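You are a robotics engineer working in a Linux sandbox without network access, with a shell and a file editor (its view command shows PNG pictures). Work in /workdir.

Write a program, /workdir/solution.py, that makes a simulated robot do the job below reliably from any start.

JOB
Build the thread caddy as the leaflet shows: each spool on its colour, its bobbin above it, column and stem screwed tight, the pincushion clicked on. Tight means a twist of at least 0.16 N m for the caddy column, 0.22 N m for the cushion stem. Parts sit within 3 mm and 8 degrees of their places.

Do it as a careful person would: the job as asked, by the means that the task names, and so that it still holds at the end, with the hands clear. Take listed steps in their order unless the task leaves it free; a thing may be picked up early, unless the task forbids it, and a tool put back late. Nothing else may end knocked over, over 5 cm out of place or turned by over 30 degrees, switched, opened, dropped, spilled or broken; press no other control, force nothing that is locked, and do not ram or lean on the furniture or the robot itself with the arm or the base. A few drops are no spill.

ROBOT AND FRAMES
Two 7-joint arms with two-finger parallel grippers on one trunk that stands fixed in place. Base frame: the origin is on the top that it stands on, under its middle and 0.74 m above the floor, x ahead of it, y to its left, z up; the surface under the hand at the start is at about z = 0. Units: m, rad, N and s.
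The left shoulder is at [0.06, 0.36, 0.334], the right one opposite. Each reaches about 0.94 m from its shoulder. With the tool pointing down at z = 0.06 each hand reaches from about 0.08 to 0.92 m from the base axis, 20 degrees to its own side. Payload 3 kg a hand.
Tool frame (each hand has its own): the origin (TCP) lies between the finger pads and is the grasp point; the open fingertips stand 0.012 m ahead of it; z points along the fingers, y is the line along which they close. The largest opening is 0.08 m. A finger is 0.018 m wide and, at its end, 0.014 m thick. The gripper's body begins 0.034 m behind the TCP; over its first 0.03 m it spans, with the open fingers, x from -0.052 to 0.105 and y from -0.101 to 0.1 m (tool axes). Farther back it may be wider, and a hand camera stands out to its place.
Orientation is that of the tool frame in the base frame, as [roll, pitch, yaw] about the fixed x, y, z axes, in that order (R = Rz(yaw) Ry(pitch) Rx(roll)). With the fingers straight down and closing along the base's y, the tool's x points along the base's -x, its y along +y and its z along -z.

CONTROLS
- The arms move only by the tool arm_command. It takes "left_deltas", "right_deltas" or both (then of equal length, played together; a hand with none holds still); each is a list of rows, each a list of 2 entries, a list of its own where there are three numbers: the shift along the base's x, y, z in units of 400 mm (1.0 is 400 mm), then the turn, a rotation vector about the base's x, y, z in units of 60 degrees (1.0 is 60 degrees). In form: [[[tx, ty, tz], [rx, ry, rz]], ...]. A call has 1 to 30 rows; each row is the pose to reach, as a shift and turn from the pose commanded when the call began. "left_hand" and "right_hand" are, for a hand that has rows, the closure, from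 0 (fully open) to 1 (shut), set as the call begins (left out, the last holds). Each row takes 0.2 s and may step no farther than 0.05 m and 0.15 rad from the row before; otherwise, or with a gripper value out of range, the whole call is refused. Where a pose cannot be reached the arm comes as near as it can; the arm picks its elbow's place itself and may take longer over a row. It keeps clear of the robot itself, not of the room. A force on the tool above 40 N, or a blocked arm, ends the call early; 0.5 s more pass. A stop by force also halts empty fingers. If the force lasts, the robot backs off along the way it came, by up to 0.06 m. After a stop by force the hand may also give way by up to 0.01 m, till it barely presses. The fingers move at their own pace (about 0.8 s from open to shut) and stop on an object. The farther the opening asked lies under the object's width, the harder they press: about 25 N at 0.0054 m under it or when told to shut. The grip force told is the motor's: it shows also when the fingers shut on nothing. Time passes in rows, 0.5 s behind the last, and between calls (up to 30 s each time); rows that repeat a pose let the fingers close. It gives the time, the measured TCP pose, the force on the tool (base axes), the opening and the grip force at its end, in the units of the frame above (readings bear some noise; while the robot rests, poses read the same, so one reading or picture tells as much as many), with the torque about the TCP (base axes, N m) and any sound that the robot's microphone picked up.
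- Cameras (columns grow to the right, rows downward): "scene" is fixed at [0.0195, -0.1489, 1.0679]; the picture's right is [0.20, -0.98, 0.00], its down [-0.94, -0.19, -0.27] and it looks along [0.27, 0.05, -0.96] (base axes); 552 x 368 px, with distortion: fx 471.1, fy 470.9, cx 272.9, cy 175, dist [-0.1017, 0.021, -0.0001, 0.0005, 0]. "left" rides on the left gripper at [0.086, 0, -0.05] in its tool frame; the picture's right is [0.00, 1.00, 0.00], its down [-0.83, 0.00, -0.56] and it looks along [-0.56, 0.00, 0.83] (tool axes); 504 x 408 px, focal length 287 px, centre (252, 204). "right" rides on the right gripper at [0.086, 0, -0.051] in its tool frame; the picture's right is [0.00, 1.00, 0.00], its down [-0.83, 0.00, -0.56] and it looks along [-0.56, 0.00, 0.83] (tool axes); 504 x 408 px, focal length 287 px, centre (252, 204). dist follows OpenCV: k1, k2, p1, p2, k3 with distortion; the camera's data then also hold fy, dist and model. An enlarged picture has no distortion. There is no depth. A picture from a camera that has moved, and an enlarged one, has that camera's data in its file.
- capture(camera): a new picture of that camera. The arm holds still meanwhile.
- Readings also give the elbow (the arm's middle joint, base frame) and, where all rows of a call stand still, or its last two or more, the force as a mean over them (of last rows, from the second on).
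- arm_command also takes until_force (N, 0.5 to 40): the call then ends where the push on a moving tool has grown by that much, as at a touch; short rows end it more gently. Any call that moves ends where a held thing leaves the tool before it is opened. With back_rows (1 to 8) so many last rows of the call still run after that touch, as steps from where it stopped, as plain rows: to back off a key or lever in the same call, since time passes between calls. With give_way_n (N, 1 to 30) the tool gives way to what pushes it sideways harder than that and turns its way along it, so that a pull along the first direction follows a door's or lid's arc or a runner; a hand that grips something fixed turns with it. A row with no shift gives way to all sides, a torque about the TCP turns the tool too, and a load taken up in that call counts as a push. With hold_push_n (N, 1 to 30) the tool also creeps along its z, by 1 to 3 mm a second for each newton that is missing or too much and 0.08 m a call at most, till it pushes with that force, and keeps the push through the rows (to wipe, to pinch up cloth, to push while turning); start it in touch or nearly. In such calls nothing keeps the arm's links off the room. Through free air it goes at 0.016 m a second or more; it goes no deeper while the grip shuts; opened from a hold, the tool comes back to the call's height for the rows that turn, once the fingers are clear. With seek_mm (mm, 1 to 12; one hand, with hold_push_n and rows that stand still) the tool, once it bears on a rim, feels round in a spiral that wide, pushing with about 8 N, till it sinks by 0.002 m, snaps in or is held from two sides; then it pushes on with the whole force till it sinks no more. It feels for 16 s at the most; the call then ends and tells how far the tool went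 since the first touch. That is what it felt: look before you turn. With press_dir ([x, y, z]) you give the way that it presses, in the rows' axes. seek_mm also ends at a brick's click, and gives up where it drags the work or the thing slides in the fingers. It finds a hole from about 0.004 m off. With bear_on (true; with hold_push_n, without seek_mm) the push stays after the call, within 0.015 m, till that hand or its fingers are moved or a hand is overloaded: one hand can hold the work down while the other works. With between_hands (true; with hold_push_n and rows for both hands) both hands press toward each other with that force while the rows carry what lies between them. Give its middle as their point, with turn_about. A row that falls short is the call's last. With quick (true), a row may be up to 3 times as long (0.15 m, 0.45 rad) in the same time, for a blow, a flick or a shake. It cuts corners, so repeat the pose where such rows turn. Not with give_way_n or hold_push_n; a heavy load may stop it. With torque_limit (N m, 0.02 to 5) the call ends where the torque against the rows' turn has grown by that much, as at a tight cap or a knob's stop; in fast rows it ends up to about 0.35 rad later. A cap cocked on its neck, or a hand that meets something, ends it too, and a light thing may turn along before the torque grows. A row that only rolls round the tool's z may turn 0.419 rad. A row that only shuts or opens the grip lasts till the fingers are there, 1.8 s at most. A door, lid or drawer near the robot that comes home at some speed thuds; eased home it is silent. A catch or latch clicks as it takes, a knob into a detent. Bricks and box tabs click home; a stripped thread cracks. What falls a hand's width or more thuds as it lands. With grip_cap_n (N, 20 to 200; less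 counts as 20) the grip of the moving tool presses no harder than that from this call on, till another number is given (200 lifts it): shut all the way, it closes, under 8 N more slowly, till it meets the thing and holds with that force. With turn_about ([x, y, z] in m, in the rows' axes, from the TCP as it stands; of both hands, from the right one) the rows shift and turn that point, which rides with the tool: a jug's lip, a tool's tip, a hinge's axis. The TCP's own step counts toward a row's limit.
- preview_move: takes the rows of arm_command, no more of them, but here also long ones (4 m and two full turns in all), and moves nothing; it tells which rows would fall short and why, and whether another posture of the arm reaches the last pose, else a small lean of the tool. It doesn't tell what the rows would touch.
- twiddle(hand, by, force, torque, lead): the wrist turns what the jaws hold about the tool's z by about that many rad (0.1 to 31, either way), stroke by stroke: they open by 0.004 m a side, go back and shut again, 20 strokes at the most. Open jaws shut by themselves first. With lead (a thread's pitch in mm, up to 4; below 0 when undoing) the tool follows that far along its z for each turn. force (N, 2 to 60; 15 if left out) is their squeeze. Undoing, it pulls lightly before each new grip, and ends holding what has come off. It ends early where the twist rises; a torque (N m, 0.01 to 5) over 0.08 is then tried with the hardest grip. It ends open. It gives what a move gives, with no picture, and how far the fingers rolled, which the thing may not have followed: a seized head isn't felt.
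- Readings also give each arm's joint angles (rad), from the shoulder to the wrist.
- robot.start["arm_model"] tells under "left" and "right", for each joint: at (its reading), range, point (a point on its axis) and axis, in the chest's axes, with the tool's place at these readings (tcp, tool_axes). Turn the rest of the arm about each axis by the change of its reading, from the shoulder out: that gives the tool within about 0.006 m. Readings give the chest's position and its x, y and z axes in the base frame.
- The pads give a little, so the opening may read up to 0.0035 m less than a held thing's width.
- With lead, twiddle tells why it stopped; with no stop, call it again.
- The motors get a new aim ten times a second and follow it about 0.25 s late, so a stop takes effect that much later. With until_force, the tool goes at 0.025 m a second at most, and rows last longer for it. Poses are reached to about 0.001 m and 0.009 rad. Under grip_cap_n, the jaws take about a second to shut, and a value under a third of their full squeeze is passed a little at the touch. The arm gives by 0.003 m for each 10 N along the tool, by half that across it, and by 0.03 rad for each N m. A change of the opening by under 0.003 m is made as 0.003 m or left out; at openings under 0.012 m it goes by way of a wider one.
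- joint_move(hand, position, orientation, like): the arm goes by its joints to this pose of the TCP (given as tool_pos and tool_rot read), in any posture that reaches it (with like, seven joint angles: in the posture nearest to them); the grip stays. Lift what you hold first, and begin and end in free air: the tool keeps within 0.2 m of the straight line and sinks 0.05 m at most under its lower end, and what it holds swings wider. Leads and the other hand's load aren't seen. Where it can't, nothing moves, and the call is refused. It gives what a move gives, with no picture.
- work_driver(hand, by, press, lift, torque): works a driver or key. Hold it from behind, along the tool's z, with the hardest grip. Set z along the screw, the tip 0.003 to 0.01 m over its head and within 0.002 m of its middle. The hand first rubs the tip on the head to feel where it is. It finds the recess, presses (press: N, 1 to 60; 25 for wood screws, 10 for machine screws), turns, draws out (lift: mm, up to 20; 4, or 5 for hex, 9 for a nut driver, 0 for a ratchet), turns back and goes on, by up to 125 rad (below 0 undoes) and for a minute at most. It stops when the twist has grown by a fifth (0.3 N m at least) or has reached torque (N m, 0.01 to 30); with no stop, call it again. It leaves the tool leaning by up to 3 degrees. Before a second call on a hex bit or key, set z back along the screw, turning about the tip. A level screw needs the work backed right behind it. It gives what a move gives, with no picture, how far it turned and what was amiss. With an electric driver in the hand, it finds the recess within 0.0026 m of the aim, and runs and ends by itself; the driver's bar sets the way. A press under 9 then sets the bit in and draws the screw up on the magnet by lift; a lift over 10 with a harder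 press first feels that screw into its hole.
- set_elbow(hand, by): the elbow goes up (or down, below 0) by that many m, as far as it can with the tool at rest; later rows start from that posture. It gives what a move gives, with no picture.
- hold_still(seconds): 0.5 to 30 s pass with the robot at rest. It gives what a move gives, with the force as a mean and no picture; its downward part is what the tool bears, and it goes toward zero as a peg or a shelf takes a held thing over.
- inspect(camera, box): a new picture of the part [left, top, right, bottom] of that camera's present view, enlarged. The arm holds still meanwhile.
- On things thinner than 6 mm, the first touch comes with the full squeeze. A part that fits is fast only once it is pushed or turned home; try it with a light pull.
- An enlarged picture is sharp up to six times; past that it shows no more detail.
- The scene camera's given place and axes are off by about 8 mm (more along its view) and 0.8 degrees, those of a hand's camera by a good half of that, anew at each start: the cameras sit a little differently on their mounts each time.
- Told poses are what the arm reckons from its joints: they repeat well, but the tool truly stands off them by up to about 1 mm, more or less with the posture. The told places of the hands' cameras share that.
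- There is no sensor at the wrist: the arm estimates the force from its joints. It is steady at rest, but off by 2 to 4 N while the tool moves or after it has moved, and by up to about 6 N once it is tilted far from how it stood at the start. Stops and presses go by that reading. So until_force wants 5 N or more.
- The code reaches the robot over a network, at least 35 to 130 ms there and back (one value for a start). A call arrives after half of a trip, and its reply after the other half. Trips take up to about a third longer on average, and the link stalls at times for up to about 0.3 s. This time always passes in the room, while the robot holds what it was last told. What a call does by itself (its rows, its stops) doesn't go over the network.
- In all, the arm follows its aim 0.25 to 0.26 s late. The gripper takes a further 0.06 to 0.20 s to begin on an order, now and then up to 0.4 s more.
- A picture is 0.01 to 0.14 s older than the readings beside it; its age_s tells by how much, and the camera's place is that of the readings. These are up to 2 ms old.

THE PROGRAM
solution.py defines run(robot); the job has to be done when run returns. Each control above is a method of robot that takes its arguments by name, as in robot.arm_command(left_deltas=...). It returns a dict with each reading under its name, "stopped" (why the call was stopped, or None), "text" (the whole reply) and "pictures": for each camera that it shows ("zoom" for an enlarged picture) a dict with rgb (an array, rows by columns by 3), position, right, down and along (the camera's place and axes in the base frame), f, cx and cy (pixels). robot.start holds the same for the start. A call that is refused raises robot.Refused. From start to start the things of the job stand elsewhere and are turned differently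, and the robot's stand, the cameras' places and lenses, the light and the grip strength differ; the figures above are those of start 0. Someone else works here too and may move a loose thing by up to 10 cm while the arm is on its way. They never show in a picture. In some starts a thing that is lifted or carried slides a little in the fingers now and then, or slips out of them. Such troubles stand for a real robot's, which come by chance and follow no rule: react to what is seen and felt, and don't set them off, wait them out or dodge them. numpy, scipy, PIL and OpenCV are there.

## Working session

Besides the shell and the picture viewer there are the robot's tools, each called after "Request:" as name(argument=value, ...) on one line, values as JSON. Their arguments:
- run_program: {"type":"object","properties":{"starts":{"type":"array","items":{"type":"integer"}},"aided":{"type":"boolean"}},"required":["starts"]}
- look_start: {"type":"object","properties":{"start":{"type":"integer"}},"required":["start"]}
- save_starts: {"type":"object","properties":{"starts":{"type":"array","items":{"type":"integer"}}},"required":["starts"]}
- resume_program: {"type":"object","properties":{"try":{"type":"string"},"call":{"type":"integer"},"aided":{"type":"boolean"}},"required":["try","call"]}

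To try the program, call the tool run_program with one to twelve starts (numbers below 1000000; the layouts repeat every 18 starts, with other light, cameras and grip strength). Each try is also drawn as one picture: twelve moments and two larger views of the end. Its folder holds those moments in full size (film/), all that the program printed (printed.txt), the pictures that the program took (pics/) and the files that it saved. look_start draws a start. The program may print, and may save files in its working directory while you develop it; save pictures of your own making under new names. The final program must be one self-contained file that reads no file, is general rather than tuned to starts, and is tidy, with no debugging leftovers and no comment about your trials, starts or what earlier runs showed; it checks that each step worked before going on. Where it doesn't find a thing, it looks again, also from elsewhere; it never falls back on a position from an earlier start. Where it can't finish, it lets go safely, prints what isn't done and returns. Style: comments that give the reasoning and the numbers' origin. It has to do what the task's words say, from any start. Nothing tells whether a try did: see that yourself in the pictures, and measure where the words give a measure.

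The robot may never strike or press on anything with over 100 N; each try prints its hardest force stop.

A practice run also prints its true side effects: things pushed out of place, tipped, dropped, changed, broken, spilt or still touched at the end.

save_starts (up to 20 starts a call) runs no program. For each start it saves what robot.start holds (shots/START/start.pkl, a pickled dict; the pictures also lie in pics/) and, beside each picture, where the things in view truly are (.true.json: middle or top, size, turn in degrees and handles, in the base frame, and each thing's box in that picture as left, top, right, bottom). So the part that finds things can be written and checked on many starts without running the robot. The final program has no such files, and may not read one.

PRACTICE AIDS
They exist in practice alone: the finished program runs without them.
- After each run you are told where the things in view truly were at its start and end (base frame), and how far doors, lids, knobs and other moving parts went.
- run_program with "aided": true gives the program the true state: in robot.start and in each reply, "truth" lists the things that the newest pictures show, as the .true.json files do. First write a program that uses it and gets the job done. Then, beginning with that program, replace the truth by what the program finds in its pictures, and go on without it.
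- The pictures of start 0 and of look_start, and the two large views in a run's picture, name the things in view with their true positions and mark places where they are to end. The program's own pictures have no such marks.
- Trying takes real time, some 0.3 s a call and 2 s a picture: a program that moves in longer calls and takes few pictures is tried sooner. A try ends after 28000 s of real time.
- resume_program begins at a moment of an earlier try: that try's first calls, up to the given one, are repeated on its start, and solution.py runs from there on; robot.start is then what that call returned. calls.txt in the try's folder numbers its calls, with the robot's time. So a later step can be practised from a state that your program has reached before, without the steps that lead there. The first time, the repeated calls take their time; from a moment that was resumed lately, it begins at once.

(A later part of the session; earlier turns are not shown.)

View /workdir/tmp/a.png

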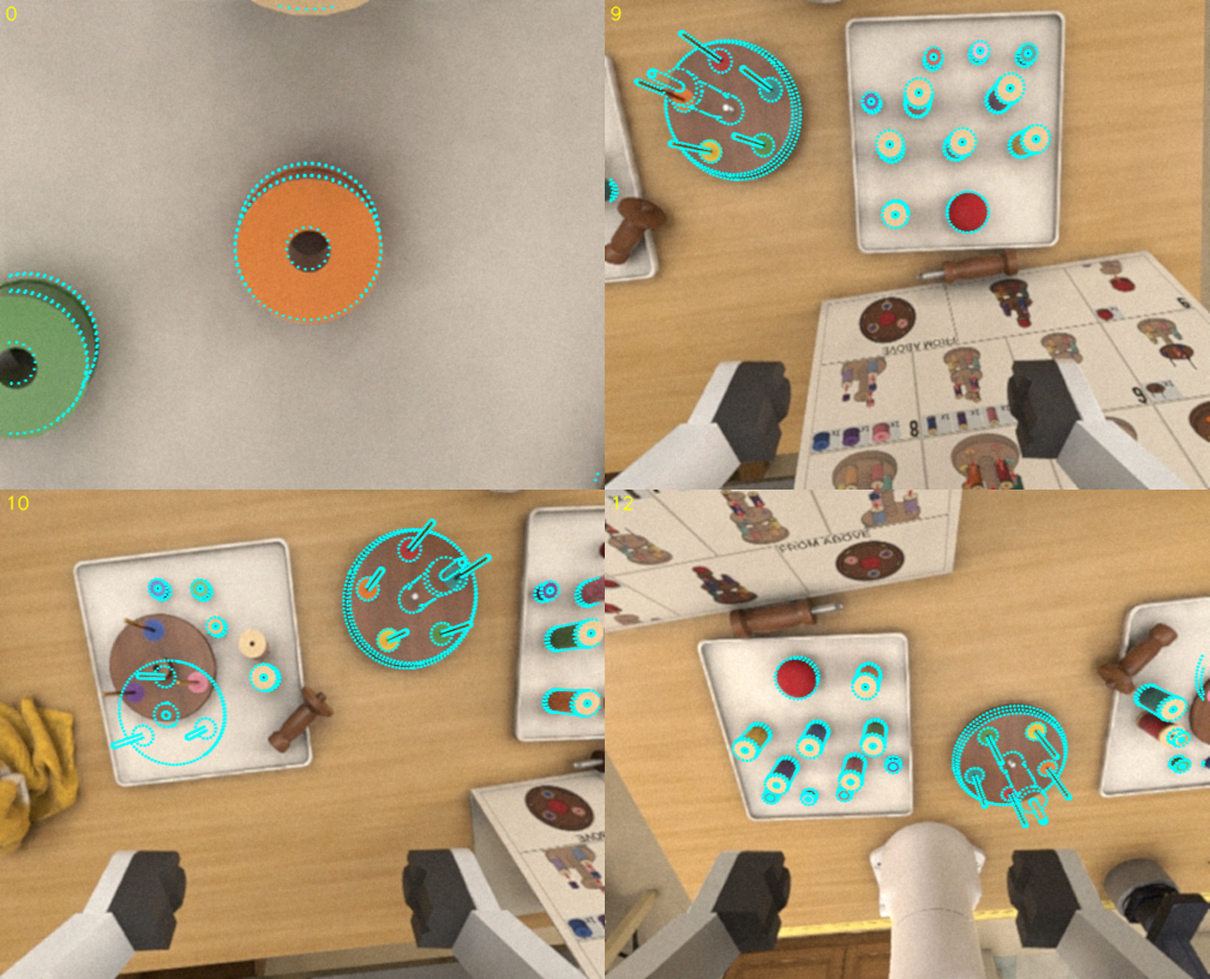

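```bash
cd /workdir; ls; ls runs | tail -8; wc -l src/*; cat src/00_head.py src/10_shapes.py src/20_view.py
```

```text
dev
pics
runs
shots
solution.py
src
start0
tmp
016_start18
017_start18
017_start20
017_start22
017_start5
018_start22
019_start22
021_start22
  135 src/00_head.py
  202 src/10_shapes.py
  177 src/20_view.py
  153 src/30_find.py
  130 src/40_chain.py
  145 src/50_scene.py
  257 src/60_arm.py
  258 src/70_plan.py
  129 src/75_look.py
  347 src/80_job.py
 1933 total
"""Builds the thread caddy in the leaflet's order: column, five spools, their
bobbins, tier, stem, three spools, their bobbins, pincushion.

All parts are turned shapes, so one tool measures them all: the edges of a
part's model are fitted to an enlarged picture of a hand camera. A held part and
the pin that it goes on are measured by the same camera from the same place, so
the errors of the camera's mount and of the arm's reckoning cancel.
"""
import copy
import itertools
from contextlib import contextmanager
from dataclasses import dataclass, replace

import cv2
import numpy as np
from scipy.optimize import least_squares, linear_sum_assignment
from scipy.spatial.distance import cdist
from scipy.spatial.transform import Rotation

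MM = 0.001
X, Y, Z = np.eye(3)
CORNERS = np.array(list(itertools.product((0, 1), repeat=3)))
HANDS = ("left", "right")


class Setback(Exception):
    """A step did not work out; the table is looked over and the step planned anew."""


class Detour(Setback):
    """A setback that disturbed nothing, so that planning anew is enough."""


# ---------------------------------------------------------------- geometry

def spin(axis, angle):
    """Rotation matrix about a unit axis; one for each angle if given many."""
    k = np.array([[0, -axis[2], axis[1]], [axis[2], 0, -axis[0]], [-axis[1], axis[0], 0]])
    a = np.asarray(angle, float)[..., None, None]
    return np.eye(3) + np.sin(a) * k + (1 - np.cos(a)) * (k @ k)


def turn(vector):
    return Rotation.from_rotvec(vector).as_matrix()


def rotvec(matrix):
    return Rotation.from_matrix(matrix).as_rotvec()


def apply(matrix, vector):
    return (matrix @ np.asarray(vector)[..., None])[..., 0]


def flip(matrix):
    return np.swapaxes(matrix, -1, -2)


def dot(a, b):
    return np.einsum("...i,...i->...", a, b)


def norm(v):
    return np.sqrt(dot(v, v))


def unit(v):
    return v / np.maximum(norm(v), 1e-12)[..., None]


def wrap(angle):
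    return (angle + np.pi) % (2 * np.pi) - np.pi


def bearing(v):
    return np.arctan2(v[1], v[0])


def toward(angle):
    return np.array([np.cos(angle), np.sin(angle), 0.0])


def at_height(point, z):
    return np.array([point[0], point[1], z])


def shortest_turn(a, b):
    """The least rotation that takes unit vector a to unit vector b."""
    axis = np.cross(a, b)
    if norm(axis) < 1e-9:
        axis = np.cross(a, X if abs(a[0]) < 0.9 else Y)
    return spin(unit(axis), np.arccos(np.clip(a @ b, -1, 1)))


class Pose:
    """A place p and axes R (columns); a * b is b as seen from a's parent frame."""

    def __init__(self, p, R=None):
        self.p = np.array(p, float)
        self.R = np.eye(3) if R is None else np.array(R, float)

    def __mul__(self, other):
        return Pose(self.p + self.R @ other.p, self.R @ other.R)

    def __call__(self, points):
        return np.asarray(points) @ self.R.T + self.p

    def inverse(self):
        return Pose(-self.R.T @ self.p, self.R.T)

    def local(self, points):
        return (np.asarray(points) - self.p) @ self.R

    def shifted(self, by):
        return Pose(self.p + by, self.R)

    def nudged(self, six):
        """Shifted and turned about its own origin, in the parent's axes."""
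        return Pose(self.p + six[:3], turn(six[3:]) @ self.R)

    @property
    def axis(self):
        return self.R[:, 2]

    @property
    def lean(self):
        return np.arccos(np.clip(self.R[2, 2], -1, 1))


def hand_axes(heading, pitch=0.0):
    """Fingers down, the hand camera facing the heading; a positive pitch tips
    the fingers that way too, which lowers the camera."""
    return spin(Z, heading) @ spin(Y, np.pi - pitch)


# ---------------------------------------------------------------- the parts

class Solid:
    """A turned piece. The profile is (radius, height) in mm from the bottom up;
    rings are its sharp edges and colour borders; `at` is its axis in the part."""

    def __init__(self, profile, rings=(), at=(0, 0, 0)):
        self.r, self.h = np.array(profile, float).T * MM
        self.at = np.array(at, float)
        # Other corners of the profile show only where they form the outline.
        closed = np.array([(0, profile[0][1]), *profile, (0, profile[-1][1])], float)
        faces = np.diff(closed, axis=0)[:, ::-1] * [1, -1]
        self.circles = [(np.array(ring) * MM, None) for ring in rings] + [
            (np.array(corner) * MM, faces[i:i + 2]) for i, corner in enumerate(profile) if i and corner not in rings]

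    def moved(self, to):
        twin = copy.copy(self)
        twin.at = to
        return twin

    def edges(self, eye, step):
        """Points and tangents of its rings and of its outline as seen from eye."""
        eye = eye - self.at
        points, tangents = [], []
        for (r, h), faces in self.circles:
            a = np.linspace(0, 2 * np.pi, max(12, int(2 * np.pi * r / step)), endpoint=False)
            if faces is not None:
                facing = faces @ np.array([eye[0] * np.cos(a) + eye[1] * np.sin(a) - r, eye[2] - h + 0 * a])
                a = a[facing[0] * facing[1] < 0]
            points.append(np.c_[r * np.cos(a), r * np.sin(a), h + 0 * a])
            tangents.append(np.c_[-np.sin(a), np.cos(a), 0 * a])
        for r0, h0, r1, h1 in zip(self.r, self.h, self.r[1:], self.h[1:]):
            if h1 - h0 < 2 * MM:
                continue
            # A cone's outline lies where its normal is square to the line of sight.
            cosine = (r0 + (r1 - r0) / (h1 - h0) * (eye[2] - h0)) / max(norm(eye[:2]), 1e-6)
            if abs(cosine) < 1:
                n = max(1, int(np.hypot(h1 - h0, r1 - r0) / step))
                for a in bearing(eye) + np.arccos(cosine) * np.array([-1, 1]):
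                    line = (r1 - r0) * toward(a) + (h1 - h0) * Z
                    points.append(r0 * toward(a) + h0 * Z + np.outer((np.arange(n) + 0.5) / n, line))
                    tangents.append(np.tile(unit(line), (n, 1)))
        return np.vstack(points) + self.at, np.vstack(tangents)

    def hides(self, points, eye, grow):
        """Which points it covers from eye. A line of sight can enter it only
        next to a profile height or where it passes closest to the axis."""
        points = points - self.at
        ray = eye - self.at - points
        rise = np.where(np.abs(ray[:, 2:]) < 1e-6, 1e-6, ray[:, 2:])
        levels = np.r_[self.h - 0.2 * MM, self.h + 0.2 * MM]
        closest = -dot(points[:, :2], ray[:, :2]) / np.maximum(dot(ray[:, :2], ray[:, :2]), 1e-12)
        t = np.clip(np.c_[(levels - points[:, 2:]) / rise, closest], 0.002, 1)
        q = points[:, None] + t[..., None] * ray[:, None]
        inside = norm(q[..., :2]) < np.interp(q[..., 2], self.h, self.r) + grow
        return np.any(inside & (q[..., 2] > self.h[0] + 0.1 * MM) & (q[..., 2] < self.h[-1] - 0.1 * MM), 1)

    def skin(self, step):
        """Points all over its surface."""
        r, h = np.r_[0, self.r, 0], np.r_[self.h[0], self.h, self.h[-1]]
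        profile = np.vstack([np.linspace(a, b, int(norm(b - a) / step) + 1, endpoint=False)
                             for a, b in zip(np.c_[r, h], np.c_[r, h][1:])])
        return np.vstack([circle(r, h, int(2 * np.pi * r / step) + 1) for r, h in profile]) + self.at


class Rim:
    """A tray's rim, 270 by 250 mm, 12 mm high and 4 mm wide."""
    half, h = np.array([0.135, 0.125]), np.array([0.0, 0.012])
    r = half

    def sides(self, step, inset, end):
        points, tangents = [], []
        for axis, sign in itertools.product((0, 1), (-1, 1)):
            along = np.arange(end - self.half[1 - axis], self.half[1 - axis] - end, step)
            points.append(np.outer(along, np.eye(3)[1 - axis]) + sign * (self.half[axis] - inset) * np.eye(3)[axis])
            tangents.append(np.tile(np.eye(3)[1 - axis], (len(along), 1)))
        return np.vstack(points) + self.h[1] * Z, np.vstack(tangents)

    def edges(self, eye, step):
        return self.sides(step, 0, 0.015)

    def hides(self, points, eye, grow):
        return np.zeros(len(points), bool)

    def skin(self, step):
        """3 mm lower than it is, for the fingertips may rest on it to take a bobbin out of a corner."""
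        return np.vstack([self.sides(step, inset, 0)[0] for inset in (0, 4 * MM)]) - 3 * MM * Z


def circle(radius, height, n=16):
    a = np.linspace(0, 2 * np.pi, n, endpoint=False)
    return np.c_[radius * np.cos(a), radius * np.sin(a), np.full(n, height)]


def peg(at):
    return Solid([(2.5, 0), (2.5, 66), (1.3, 68)], [(12.5, 0)], at)


def peg_circle(colours, radius, z):
    """The pegs go round anticlockwise in this order, the first at the part's -x."""
    return {c: radius * toward(np.pi + 2 * np.pi * i / len(colours)) + z * Z for i, c in enumerate(colours)}


# Sizes were measured by triangulation with calibrated hand cameras. The order
# of the colours is the leaflet's, and so is blue above red.
BASE_TOP, COLUMN_TOP, TIER_TOP, HUB_TOP, CAP_TOP = 0.022, 0.088, 0.010, 0.026, 0.078
PEG_LENGTH, SPOOL_LENGTH = 0.068, 0.050
LOWER = peg_circle(("red", "orange", "yellow", "green", "teal"), 0.053, BASE_TOP)
UPPER = peg_circle(("blue", "purple", "pink"), 0.045, TIER_TOP)
COLOURS = (*LOWER, *UPPER)

SHAPES = {
    "spool": [Solid([(14.5, 0), (14.5, 3), (12.5, 5), (14, 6), (14, 44), (12.5, 45), (14.5, 47), (14.5, 50)],
                    [(3, 0), (14.5, 0), (14.5, 3), (14, 6), (14, 44), (14.5, 47), (14.5, 50), (3, 50)])],
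    "bobbin": [Solid([(10.25, 0), (10.25, 1), (9.7, 1), (9.7, 10.7), (10.25, 10.7), (10.25, 11.7)],
                     [(3, 0), (10.25, 0), (10.25, 1), (10.25, 10.7), (10.25, 11.7), (3, 11.7)])],
    "column": [Solid([(15.5, 0), (15.5, 9), (11.7, 16), (13.4, 30), (13.4, 52), (11.7, 74), (15.2, 80),
                      (15.2, 88), (3.9, 88), (3.9, 120), (2.6, 122)],
                     [(15.5, 0), (15.2, 80), (15.2, 88), (3.9, 88), (2.6, 122)])],
    "stem": [Solid([(14, 0), (14, 9), (10.5, 15), (12.3, 26), (12.3, 55), (10.7, 63), (24, 72), (24, 78),
                    (6, 78), (6, 84), (4.2, 86)], [(14, 0), (24, 72), (24, 78), (6, 78), (4.2, 86)])],
    "cushion": [Solid([(23, 0), (23, 9), (24.7, 16), (23.6, 23), (18.5, 30), (11.5, 33), (1, 34)],
                      [(23, 0), (23, 9)])],
    "tier": [Solid([(64, 0), (64, 8), (62, 10), (14, 10), (14, 26)], [(64, 0), (64, 8), (14, 26), (4.25, 26)]),
             *map(peg, UPPER.values())],
    "base": [Solid([(78, 0), (78, 12), (74, 15), (74, 20), (72, 22), (4, 22), (4, 30), (2.8, 31)],
                   [(78, 12), (74, 15), (72, 22), (2.8, 31)]), *map(peg, LOWER.values())],
    "tray": [Rim()],
}
# The height (mm) of the outline by which each is known from above.
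FACES = {"spool": 50, "bobbin": 11.7, "column": 88, "stem": 78, "cushion": 16, "tier": 9, "base": 21, "tray": 12}
# Red, green and blue as the hand cameras see each colour, the strongest scaled to 1.
TINTS = {"red": (1, .40, .38), "orange": (1, .60, .34), "yellow": (1, .83, .35), "green": (.70, 1, .58),
         "teal": (.52, 1, .94), "blue": (.55, .67, 1), "purple": (.88, .60, 1), "pink": (1, .66, .70)}


class Part:
    """A thing on the table. It belongs at `seat` on its anchor, over a pin that
    stands `pin` high above that seat."""

    def __init__(self, kind, colour=None, anchor=None, seat=None, pin=None):
        self.kind, self.colour, self.anchor, self.seat, self.pin = kind, colour, anchor, seat, pin
        self.name = f"{colour} {kind}" if colour else kind
        self.solids = SHAPES[kind]
        self.radius, self.length = self.solids[0].r.max(), self.solids[0].h[-1]
        self.face, self.middle = FACES[kind] * MM, self.length / 2 * Z
        self.skin = np.vstack([s.skin(5 * MM) for s in self.solids])
        self.pose = None  # middle of its underside, z along its axis; None while lost or held
        self.fitted = False

    @property
    def home(self):
        return self.anchor.pose * Pose(self.seat)

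    @property
    def on_pin(self):
        return self.pose is not None and self.anchor.fitted and self.apart(self.pose, self.home) < 7 * MM

    @property
    def keyed(self):
        """Whether a turn about its own axis shows: it has pegs."""
        return len(self.solids) > 1

    def rests_on(self, piece):
        return self is piece or (self.anchor is not None and self.anchor.rests_on(piece))

    def apart(self, a, b):
        """How far apart two of its poses are."""
        points = self.skin if self.keyed else np.outer((0, self.length), Z)
        return norm(a(points) - b(points)).max()

    def at(self, pose):
        twin = copy.copy(self)
        twin.pose = pose
        return twin

    def hides(self, points, eye, pose, grow):
        points, eye = pose.local(points), pose.local(eye)
        return np.any([s.hides(points, eye, grow) for s in self.solids], 0)

    def covers(self, point):
        """Whether the point lies over or under it."""
        ends = self.pose(np.outer(np.linspace(0, self.length, 9), Z))
        return norm((ends - point)[:, :2]).min() < self.radius

    def edges(self, pose, eye, step):
        """Its visible edge points and their tangents, in its own axes."""
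        points, tangents = map(np.vstack, zip(*[s.edges(pose.local(eye), step) for s in self.solids]))
        seen = ~self.hides(pose(points), eye, pose, -0.15 * MM)
        return points[seen], tangents[seen]


def finger_boxes(gap):
    """The two fingers as boxes (low and high corner) in tool axes: pad, then the wider shank."""
    boxes = []
    for y0, y1, z0, z1, x in ((0, 0.015, -0.008, 0.012, 0.009), (0.008, 0.027, -0.04, -0.007, 0.011)):
        for side in (-1, 1):
            low, high = sorted((side * (gap / 2 + y0), side * (gap / 2 + y1)))
            boxes.append(((-x, low, z0), (x, high, z1)))
    return np.array(boxes)


# ---------------------------------------------------------------- measuring in pictures

class View:
    """A picture with the camera's pose, corrected by the hand's calibrated mount."""

    def __init__(self, picture, hand, tool, gap, mount):
        self.rgb, self.hand, self.tool, self.gap = picture["rgb"], hand, tool, gap
        self.f = picture["f"]
        self.centre = np.array([picture["cx"], picture["cy"]]) - 0.5  # pixel i is centred on i + 0.5
        self.size = np.array(self.rgb.shape[1::-1])
        axes = Rotation.from_matrix(np.c_[picture["right"], picture["down"], picture["along"]]).as_matrix()
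        self.told = Pose(picture["position"], axes)
        self.set_mount(mount)
        # On a log scale an edge is as strong in shade as in the light.
        self.log = cv2.GaussianBlur(np.log(self.rgb.astype(np.float32) + 25), (0, 0), 1.0)
        self._field = None

    def set_mount(self, mount):
        self.camera = self.told * Pose(mount[:3], turn(mount[3:]))
        self.eye = self.camera.p

    def project(self, points):
        q = self.camera.local(points)
        return self.centre + self.f * q[..., :2] / np.maximum(q[..., 2:], 1e-3)

    def ray(self, pixel):
        q = (np.asarray(pixel, float) - self.centre) / self.f
        return unit(np.concatenate([q, np.ones_like(q[..., :1])], -1) @ self.camera.R.T)

    def on_level(self, pixel, z):
        ray = self.ray(pixel)
        return self.eye + ray * (z - self.eye[2]) / np.minimum(ray[..., 2:], -1e-3)

    def pixel_size(self, points):
        return np.maximum(self.camera.local(points)[..., 2], 1e-3) / self.f

    def shows(self, points, others=()):
        """Which points lie in the picture and are covered by neither a finger nor one of the others."""
        pixel = self.project(points)
        seen = np.all((pixel > 4) & (pixel < self.size - 5), -1) & (self.camera.local(points)[..., 2] > 0.02)
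        eye = self.tool.local(self.eye)
        ray = self.tool.local(points) - eye + 1e-9
        for low, high in finger_boxes(self.gap):
            a, b = (low - 1.5 * MM - eye) / ray, (high + 1.5 * MM - eye) / ray
            enter, leave = np.minimum(a, b).max(-1), np.maximum(a, b).min(-1)
            seen &= (enter > leave) | (enter > 1)
        for other in others:
            seen[seen] = ~other.hides(points[seen], self.eye, other.pose, 0.8 * MM)
        return seen

    def colours(self, points):
        return sample(self.rgb, self.project(points)).astype(float)

    @property
    def field(self):
        if self._field is None:
            self._field = edge_field(self.log)
        return self._field


def sample(image, pixels):
    """Bilinear samples at an array of pixel places (column, row) of any shape."""
    flat = np.asarray(pixels, np.float32).reshape(-1, 2)
    rows = np.pad(flat, ((0, 64 - len(flat) % 64), (0, 0))).reshape(-1, 64, 2)
    out = cv2.remap(image, rows, None, cv2.INTER_LINEAR, borderMode=cv2.BORDER_REPLICATE)
    return out.reshape(-1, *image.shape[2:])[:len(flat)].reshape(*np.shape(pixels)[:-1], *image.shape[2:])


def edge_field(log):
    """Each pixel's edge direction as a doubled angle, of length 1 at a clear edge
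    and 0 on a plain face. Texture averages out in it and contrast does not count."""
    gx, gy = (cv2.Sobel(log, -1, *order, ksize=3, scale=1 / 8) for order in ((1, 0), (0, 1)))
    xx, xy, yy = dot(gx, gx), dot(gx, gy), dot(gy, gy)
    return np.dstack([xx - yy, 2 * xy]) / (xx + yy + 0.025 ** 2)[..., None]


def doubled(normals):
    return np.stack([normals[..., 0] ** 2 - normals[..., 1] ** 2, 2 * normals[..., 0] * normals[..., 1]], -1)


def outline(view, part, pose, others=()):
    """The part's edges that the view shows: points in the part, pixels, normals in the picture."""
    step = max(1.0 * MM, 3 * view.pixel_size(pose.p))
    points, tangents = part.edges(pose, view.eye, step)
    seen = view.shows(pose(points), others)
    points, tangents = points[seen], tangents[seen]
    pixels = view.project(pose(points))
    along = unit(view.project(pose(points + 0.1 * MM * tangents)) - pixels)
    return points, pixels, along[:, ::-1] * [1, -1]


def agreement(view, part, pose, others=()):
    """How well the picture's edges bear out this pose: near 0 by chance, 0.5 to 0.9 if right."""
    _, pixels, normals = outline(view, part, pose, others)
    return dot(sample(view.field, pixels), doubled(normals)).mean() if len(pixels) >= 12 else 0.0


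def evidence(view, part, pose, shifts, others):
    """For each shift of the pose, the agreement above chance summed along the outline.
    Unlike the mean, it does not favour a pose that hides its faint edges."""
    points, pixels, normals = outline(view, part, pose, others)
    once = np.unique(np.round(pixels / 4), axis=0, return_index=True)[1]
    pixels = view.project(pose(points[once]) + shifts[:, None])
    return (dot(sample(view.field, pixels), doubled(normals[once])) - 0.2).sum(1)


def match(view, part, pose, window, others=()):
    """For each model point the nearest clear edge along its normal, within the window (m)."""
    points, pixels, normals = outline(view, part, pose, others)
    if not len(points):
        return points, pixels, normals
    reach = max(2.0, window / view.pixel_size(pose(points.mean(0))))
    offsets = np.arange(-np.ceil(reach) - 1, np.ceil(reach) + 1.1, 0.5)
    across = pixels[:, None] + offsets[:, None] * normals[:, None]
    along = normals[:, None, ::-1] * [1, -1]
    profile = sum(sample(view.log, across + k * along) for k in (-1, 0, 1)) / 3
    slope = norm(profile[:, 2:] - profile[:, :-2])
    before, here, after = slope[:, :-2], slope[:, 1:-1], slope[:, 2:]
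    offsets = offsets[2:-2]
    merit = (here >= before) * (here > after) * here / (here + 0.04) * np.exp(-0.7 * (offsets / reach) ** 2)
    row, best = np.arange(len(points)), merit.argmax(1)
    a, b, c = before[row, best], here[row, best], after[row, best]
    found = offsets[best] + 0.25 * (a - c) / np.minimum(a - 2 * b + c, -1e-9)
    good = merit[row, best] > 0.22
    return points[good], (pixels + found[:, None] * normals)[good], normals[good]


def misses(view, pose, matches):
    """Distances (m) between the model's edges and the picture's."""
    points, pixels, normals = matches
    return dot(view.project(pose(points)) - pixels, normals) * view.pixel_size(pose(points))


def fit(views, part, guess, spread, others=(), prior=None, axes=np.eye(3), window=1.5 * MM):
    """Refines a pose until the model's edges lie on the pictures'. spread gives,
    in the given axes, how far each shift and turn may be expected from prior."""
    prior = prior or guess
    scale = np.kron(np.eye(2), axes) * np.asarray(spread)
    pose = guess
    for width in np.geomspace(window, 0.4 * MM, 5):
        found = [match(v, part, pose, width, others) for v in views]
        count = sum(len(m[0]) for m in found)
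        if count < 10:
            break
        for _ in range(3):
            error = np.concatenate([misses(v, pose, m) for v, m in zip(views, found)])
            slopes = np.array([np.concatenate([misses(v, pose.nudged(1e-5 * e), m) for v, m in zip(views, found)])
                               - error for e in np.eye(6)]).T / 1e-5
            # Neighbouring points err alike, so all together count as 30 of 0.1 mm each.
            weight = 30 / count / (0.1 * MM) ** 2 / (1 + (error / (0.3 * width)) ** 2) ** 2
            off = np.r_[pose.p - prior.p, rotvec(pose.R @ prior.R.T)]
            J = slopes @ scale
            normal = J.T @ (weight[:, None] * J) + np.eye(6)
            pose = prior.nudged(scale @ np.linalg.solve(normal, J.T @ (weight * (slopes @ off - error))))
    return pose


def measure(view, part, expected, guesses, shifts, spread, others=(), axes=np.eye(3)):
    """The pose that the picture bears out best. Edges lie so close together that a fit can
    lock on the wrong ones, so it starts from the likeliest of all guesses and shifts."""
    rated = []
    for guess in guesses:
        merits = evidence(view, part, guess, shifts, others)
        rated.append((merits.max(), guess.shifted(shifts[merits.argmax()])))
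    starts = [expected, *(pose for _, pose in sorted(rated, key=lambda r: -r[0])[:4])]
    poses = [fit([view], part, start, spread, others, expected, axes, 0.8 * MM) for start in starts]
    merits = [evidence(view, part, pose, np.zeros((1, 3)), others)[0] for pose in poses]
    merits[0] *= 1.04  # in a close call, nothing has moved
    return poses[np.argmax(merits)]


def lattice(reach, *steps):
    """All shifts that are whole numbers of these step vectors, each out to the reach."""
    counts = [np.arange(-(reach // norm(step)), reach // norm(step) + 1) for step in steps]
    return np.stack(np.meshgrid(*counts), -1).reshape(-1, len(steps)) @ np.array(steps)
```

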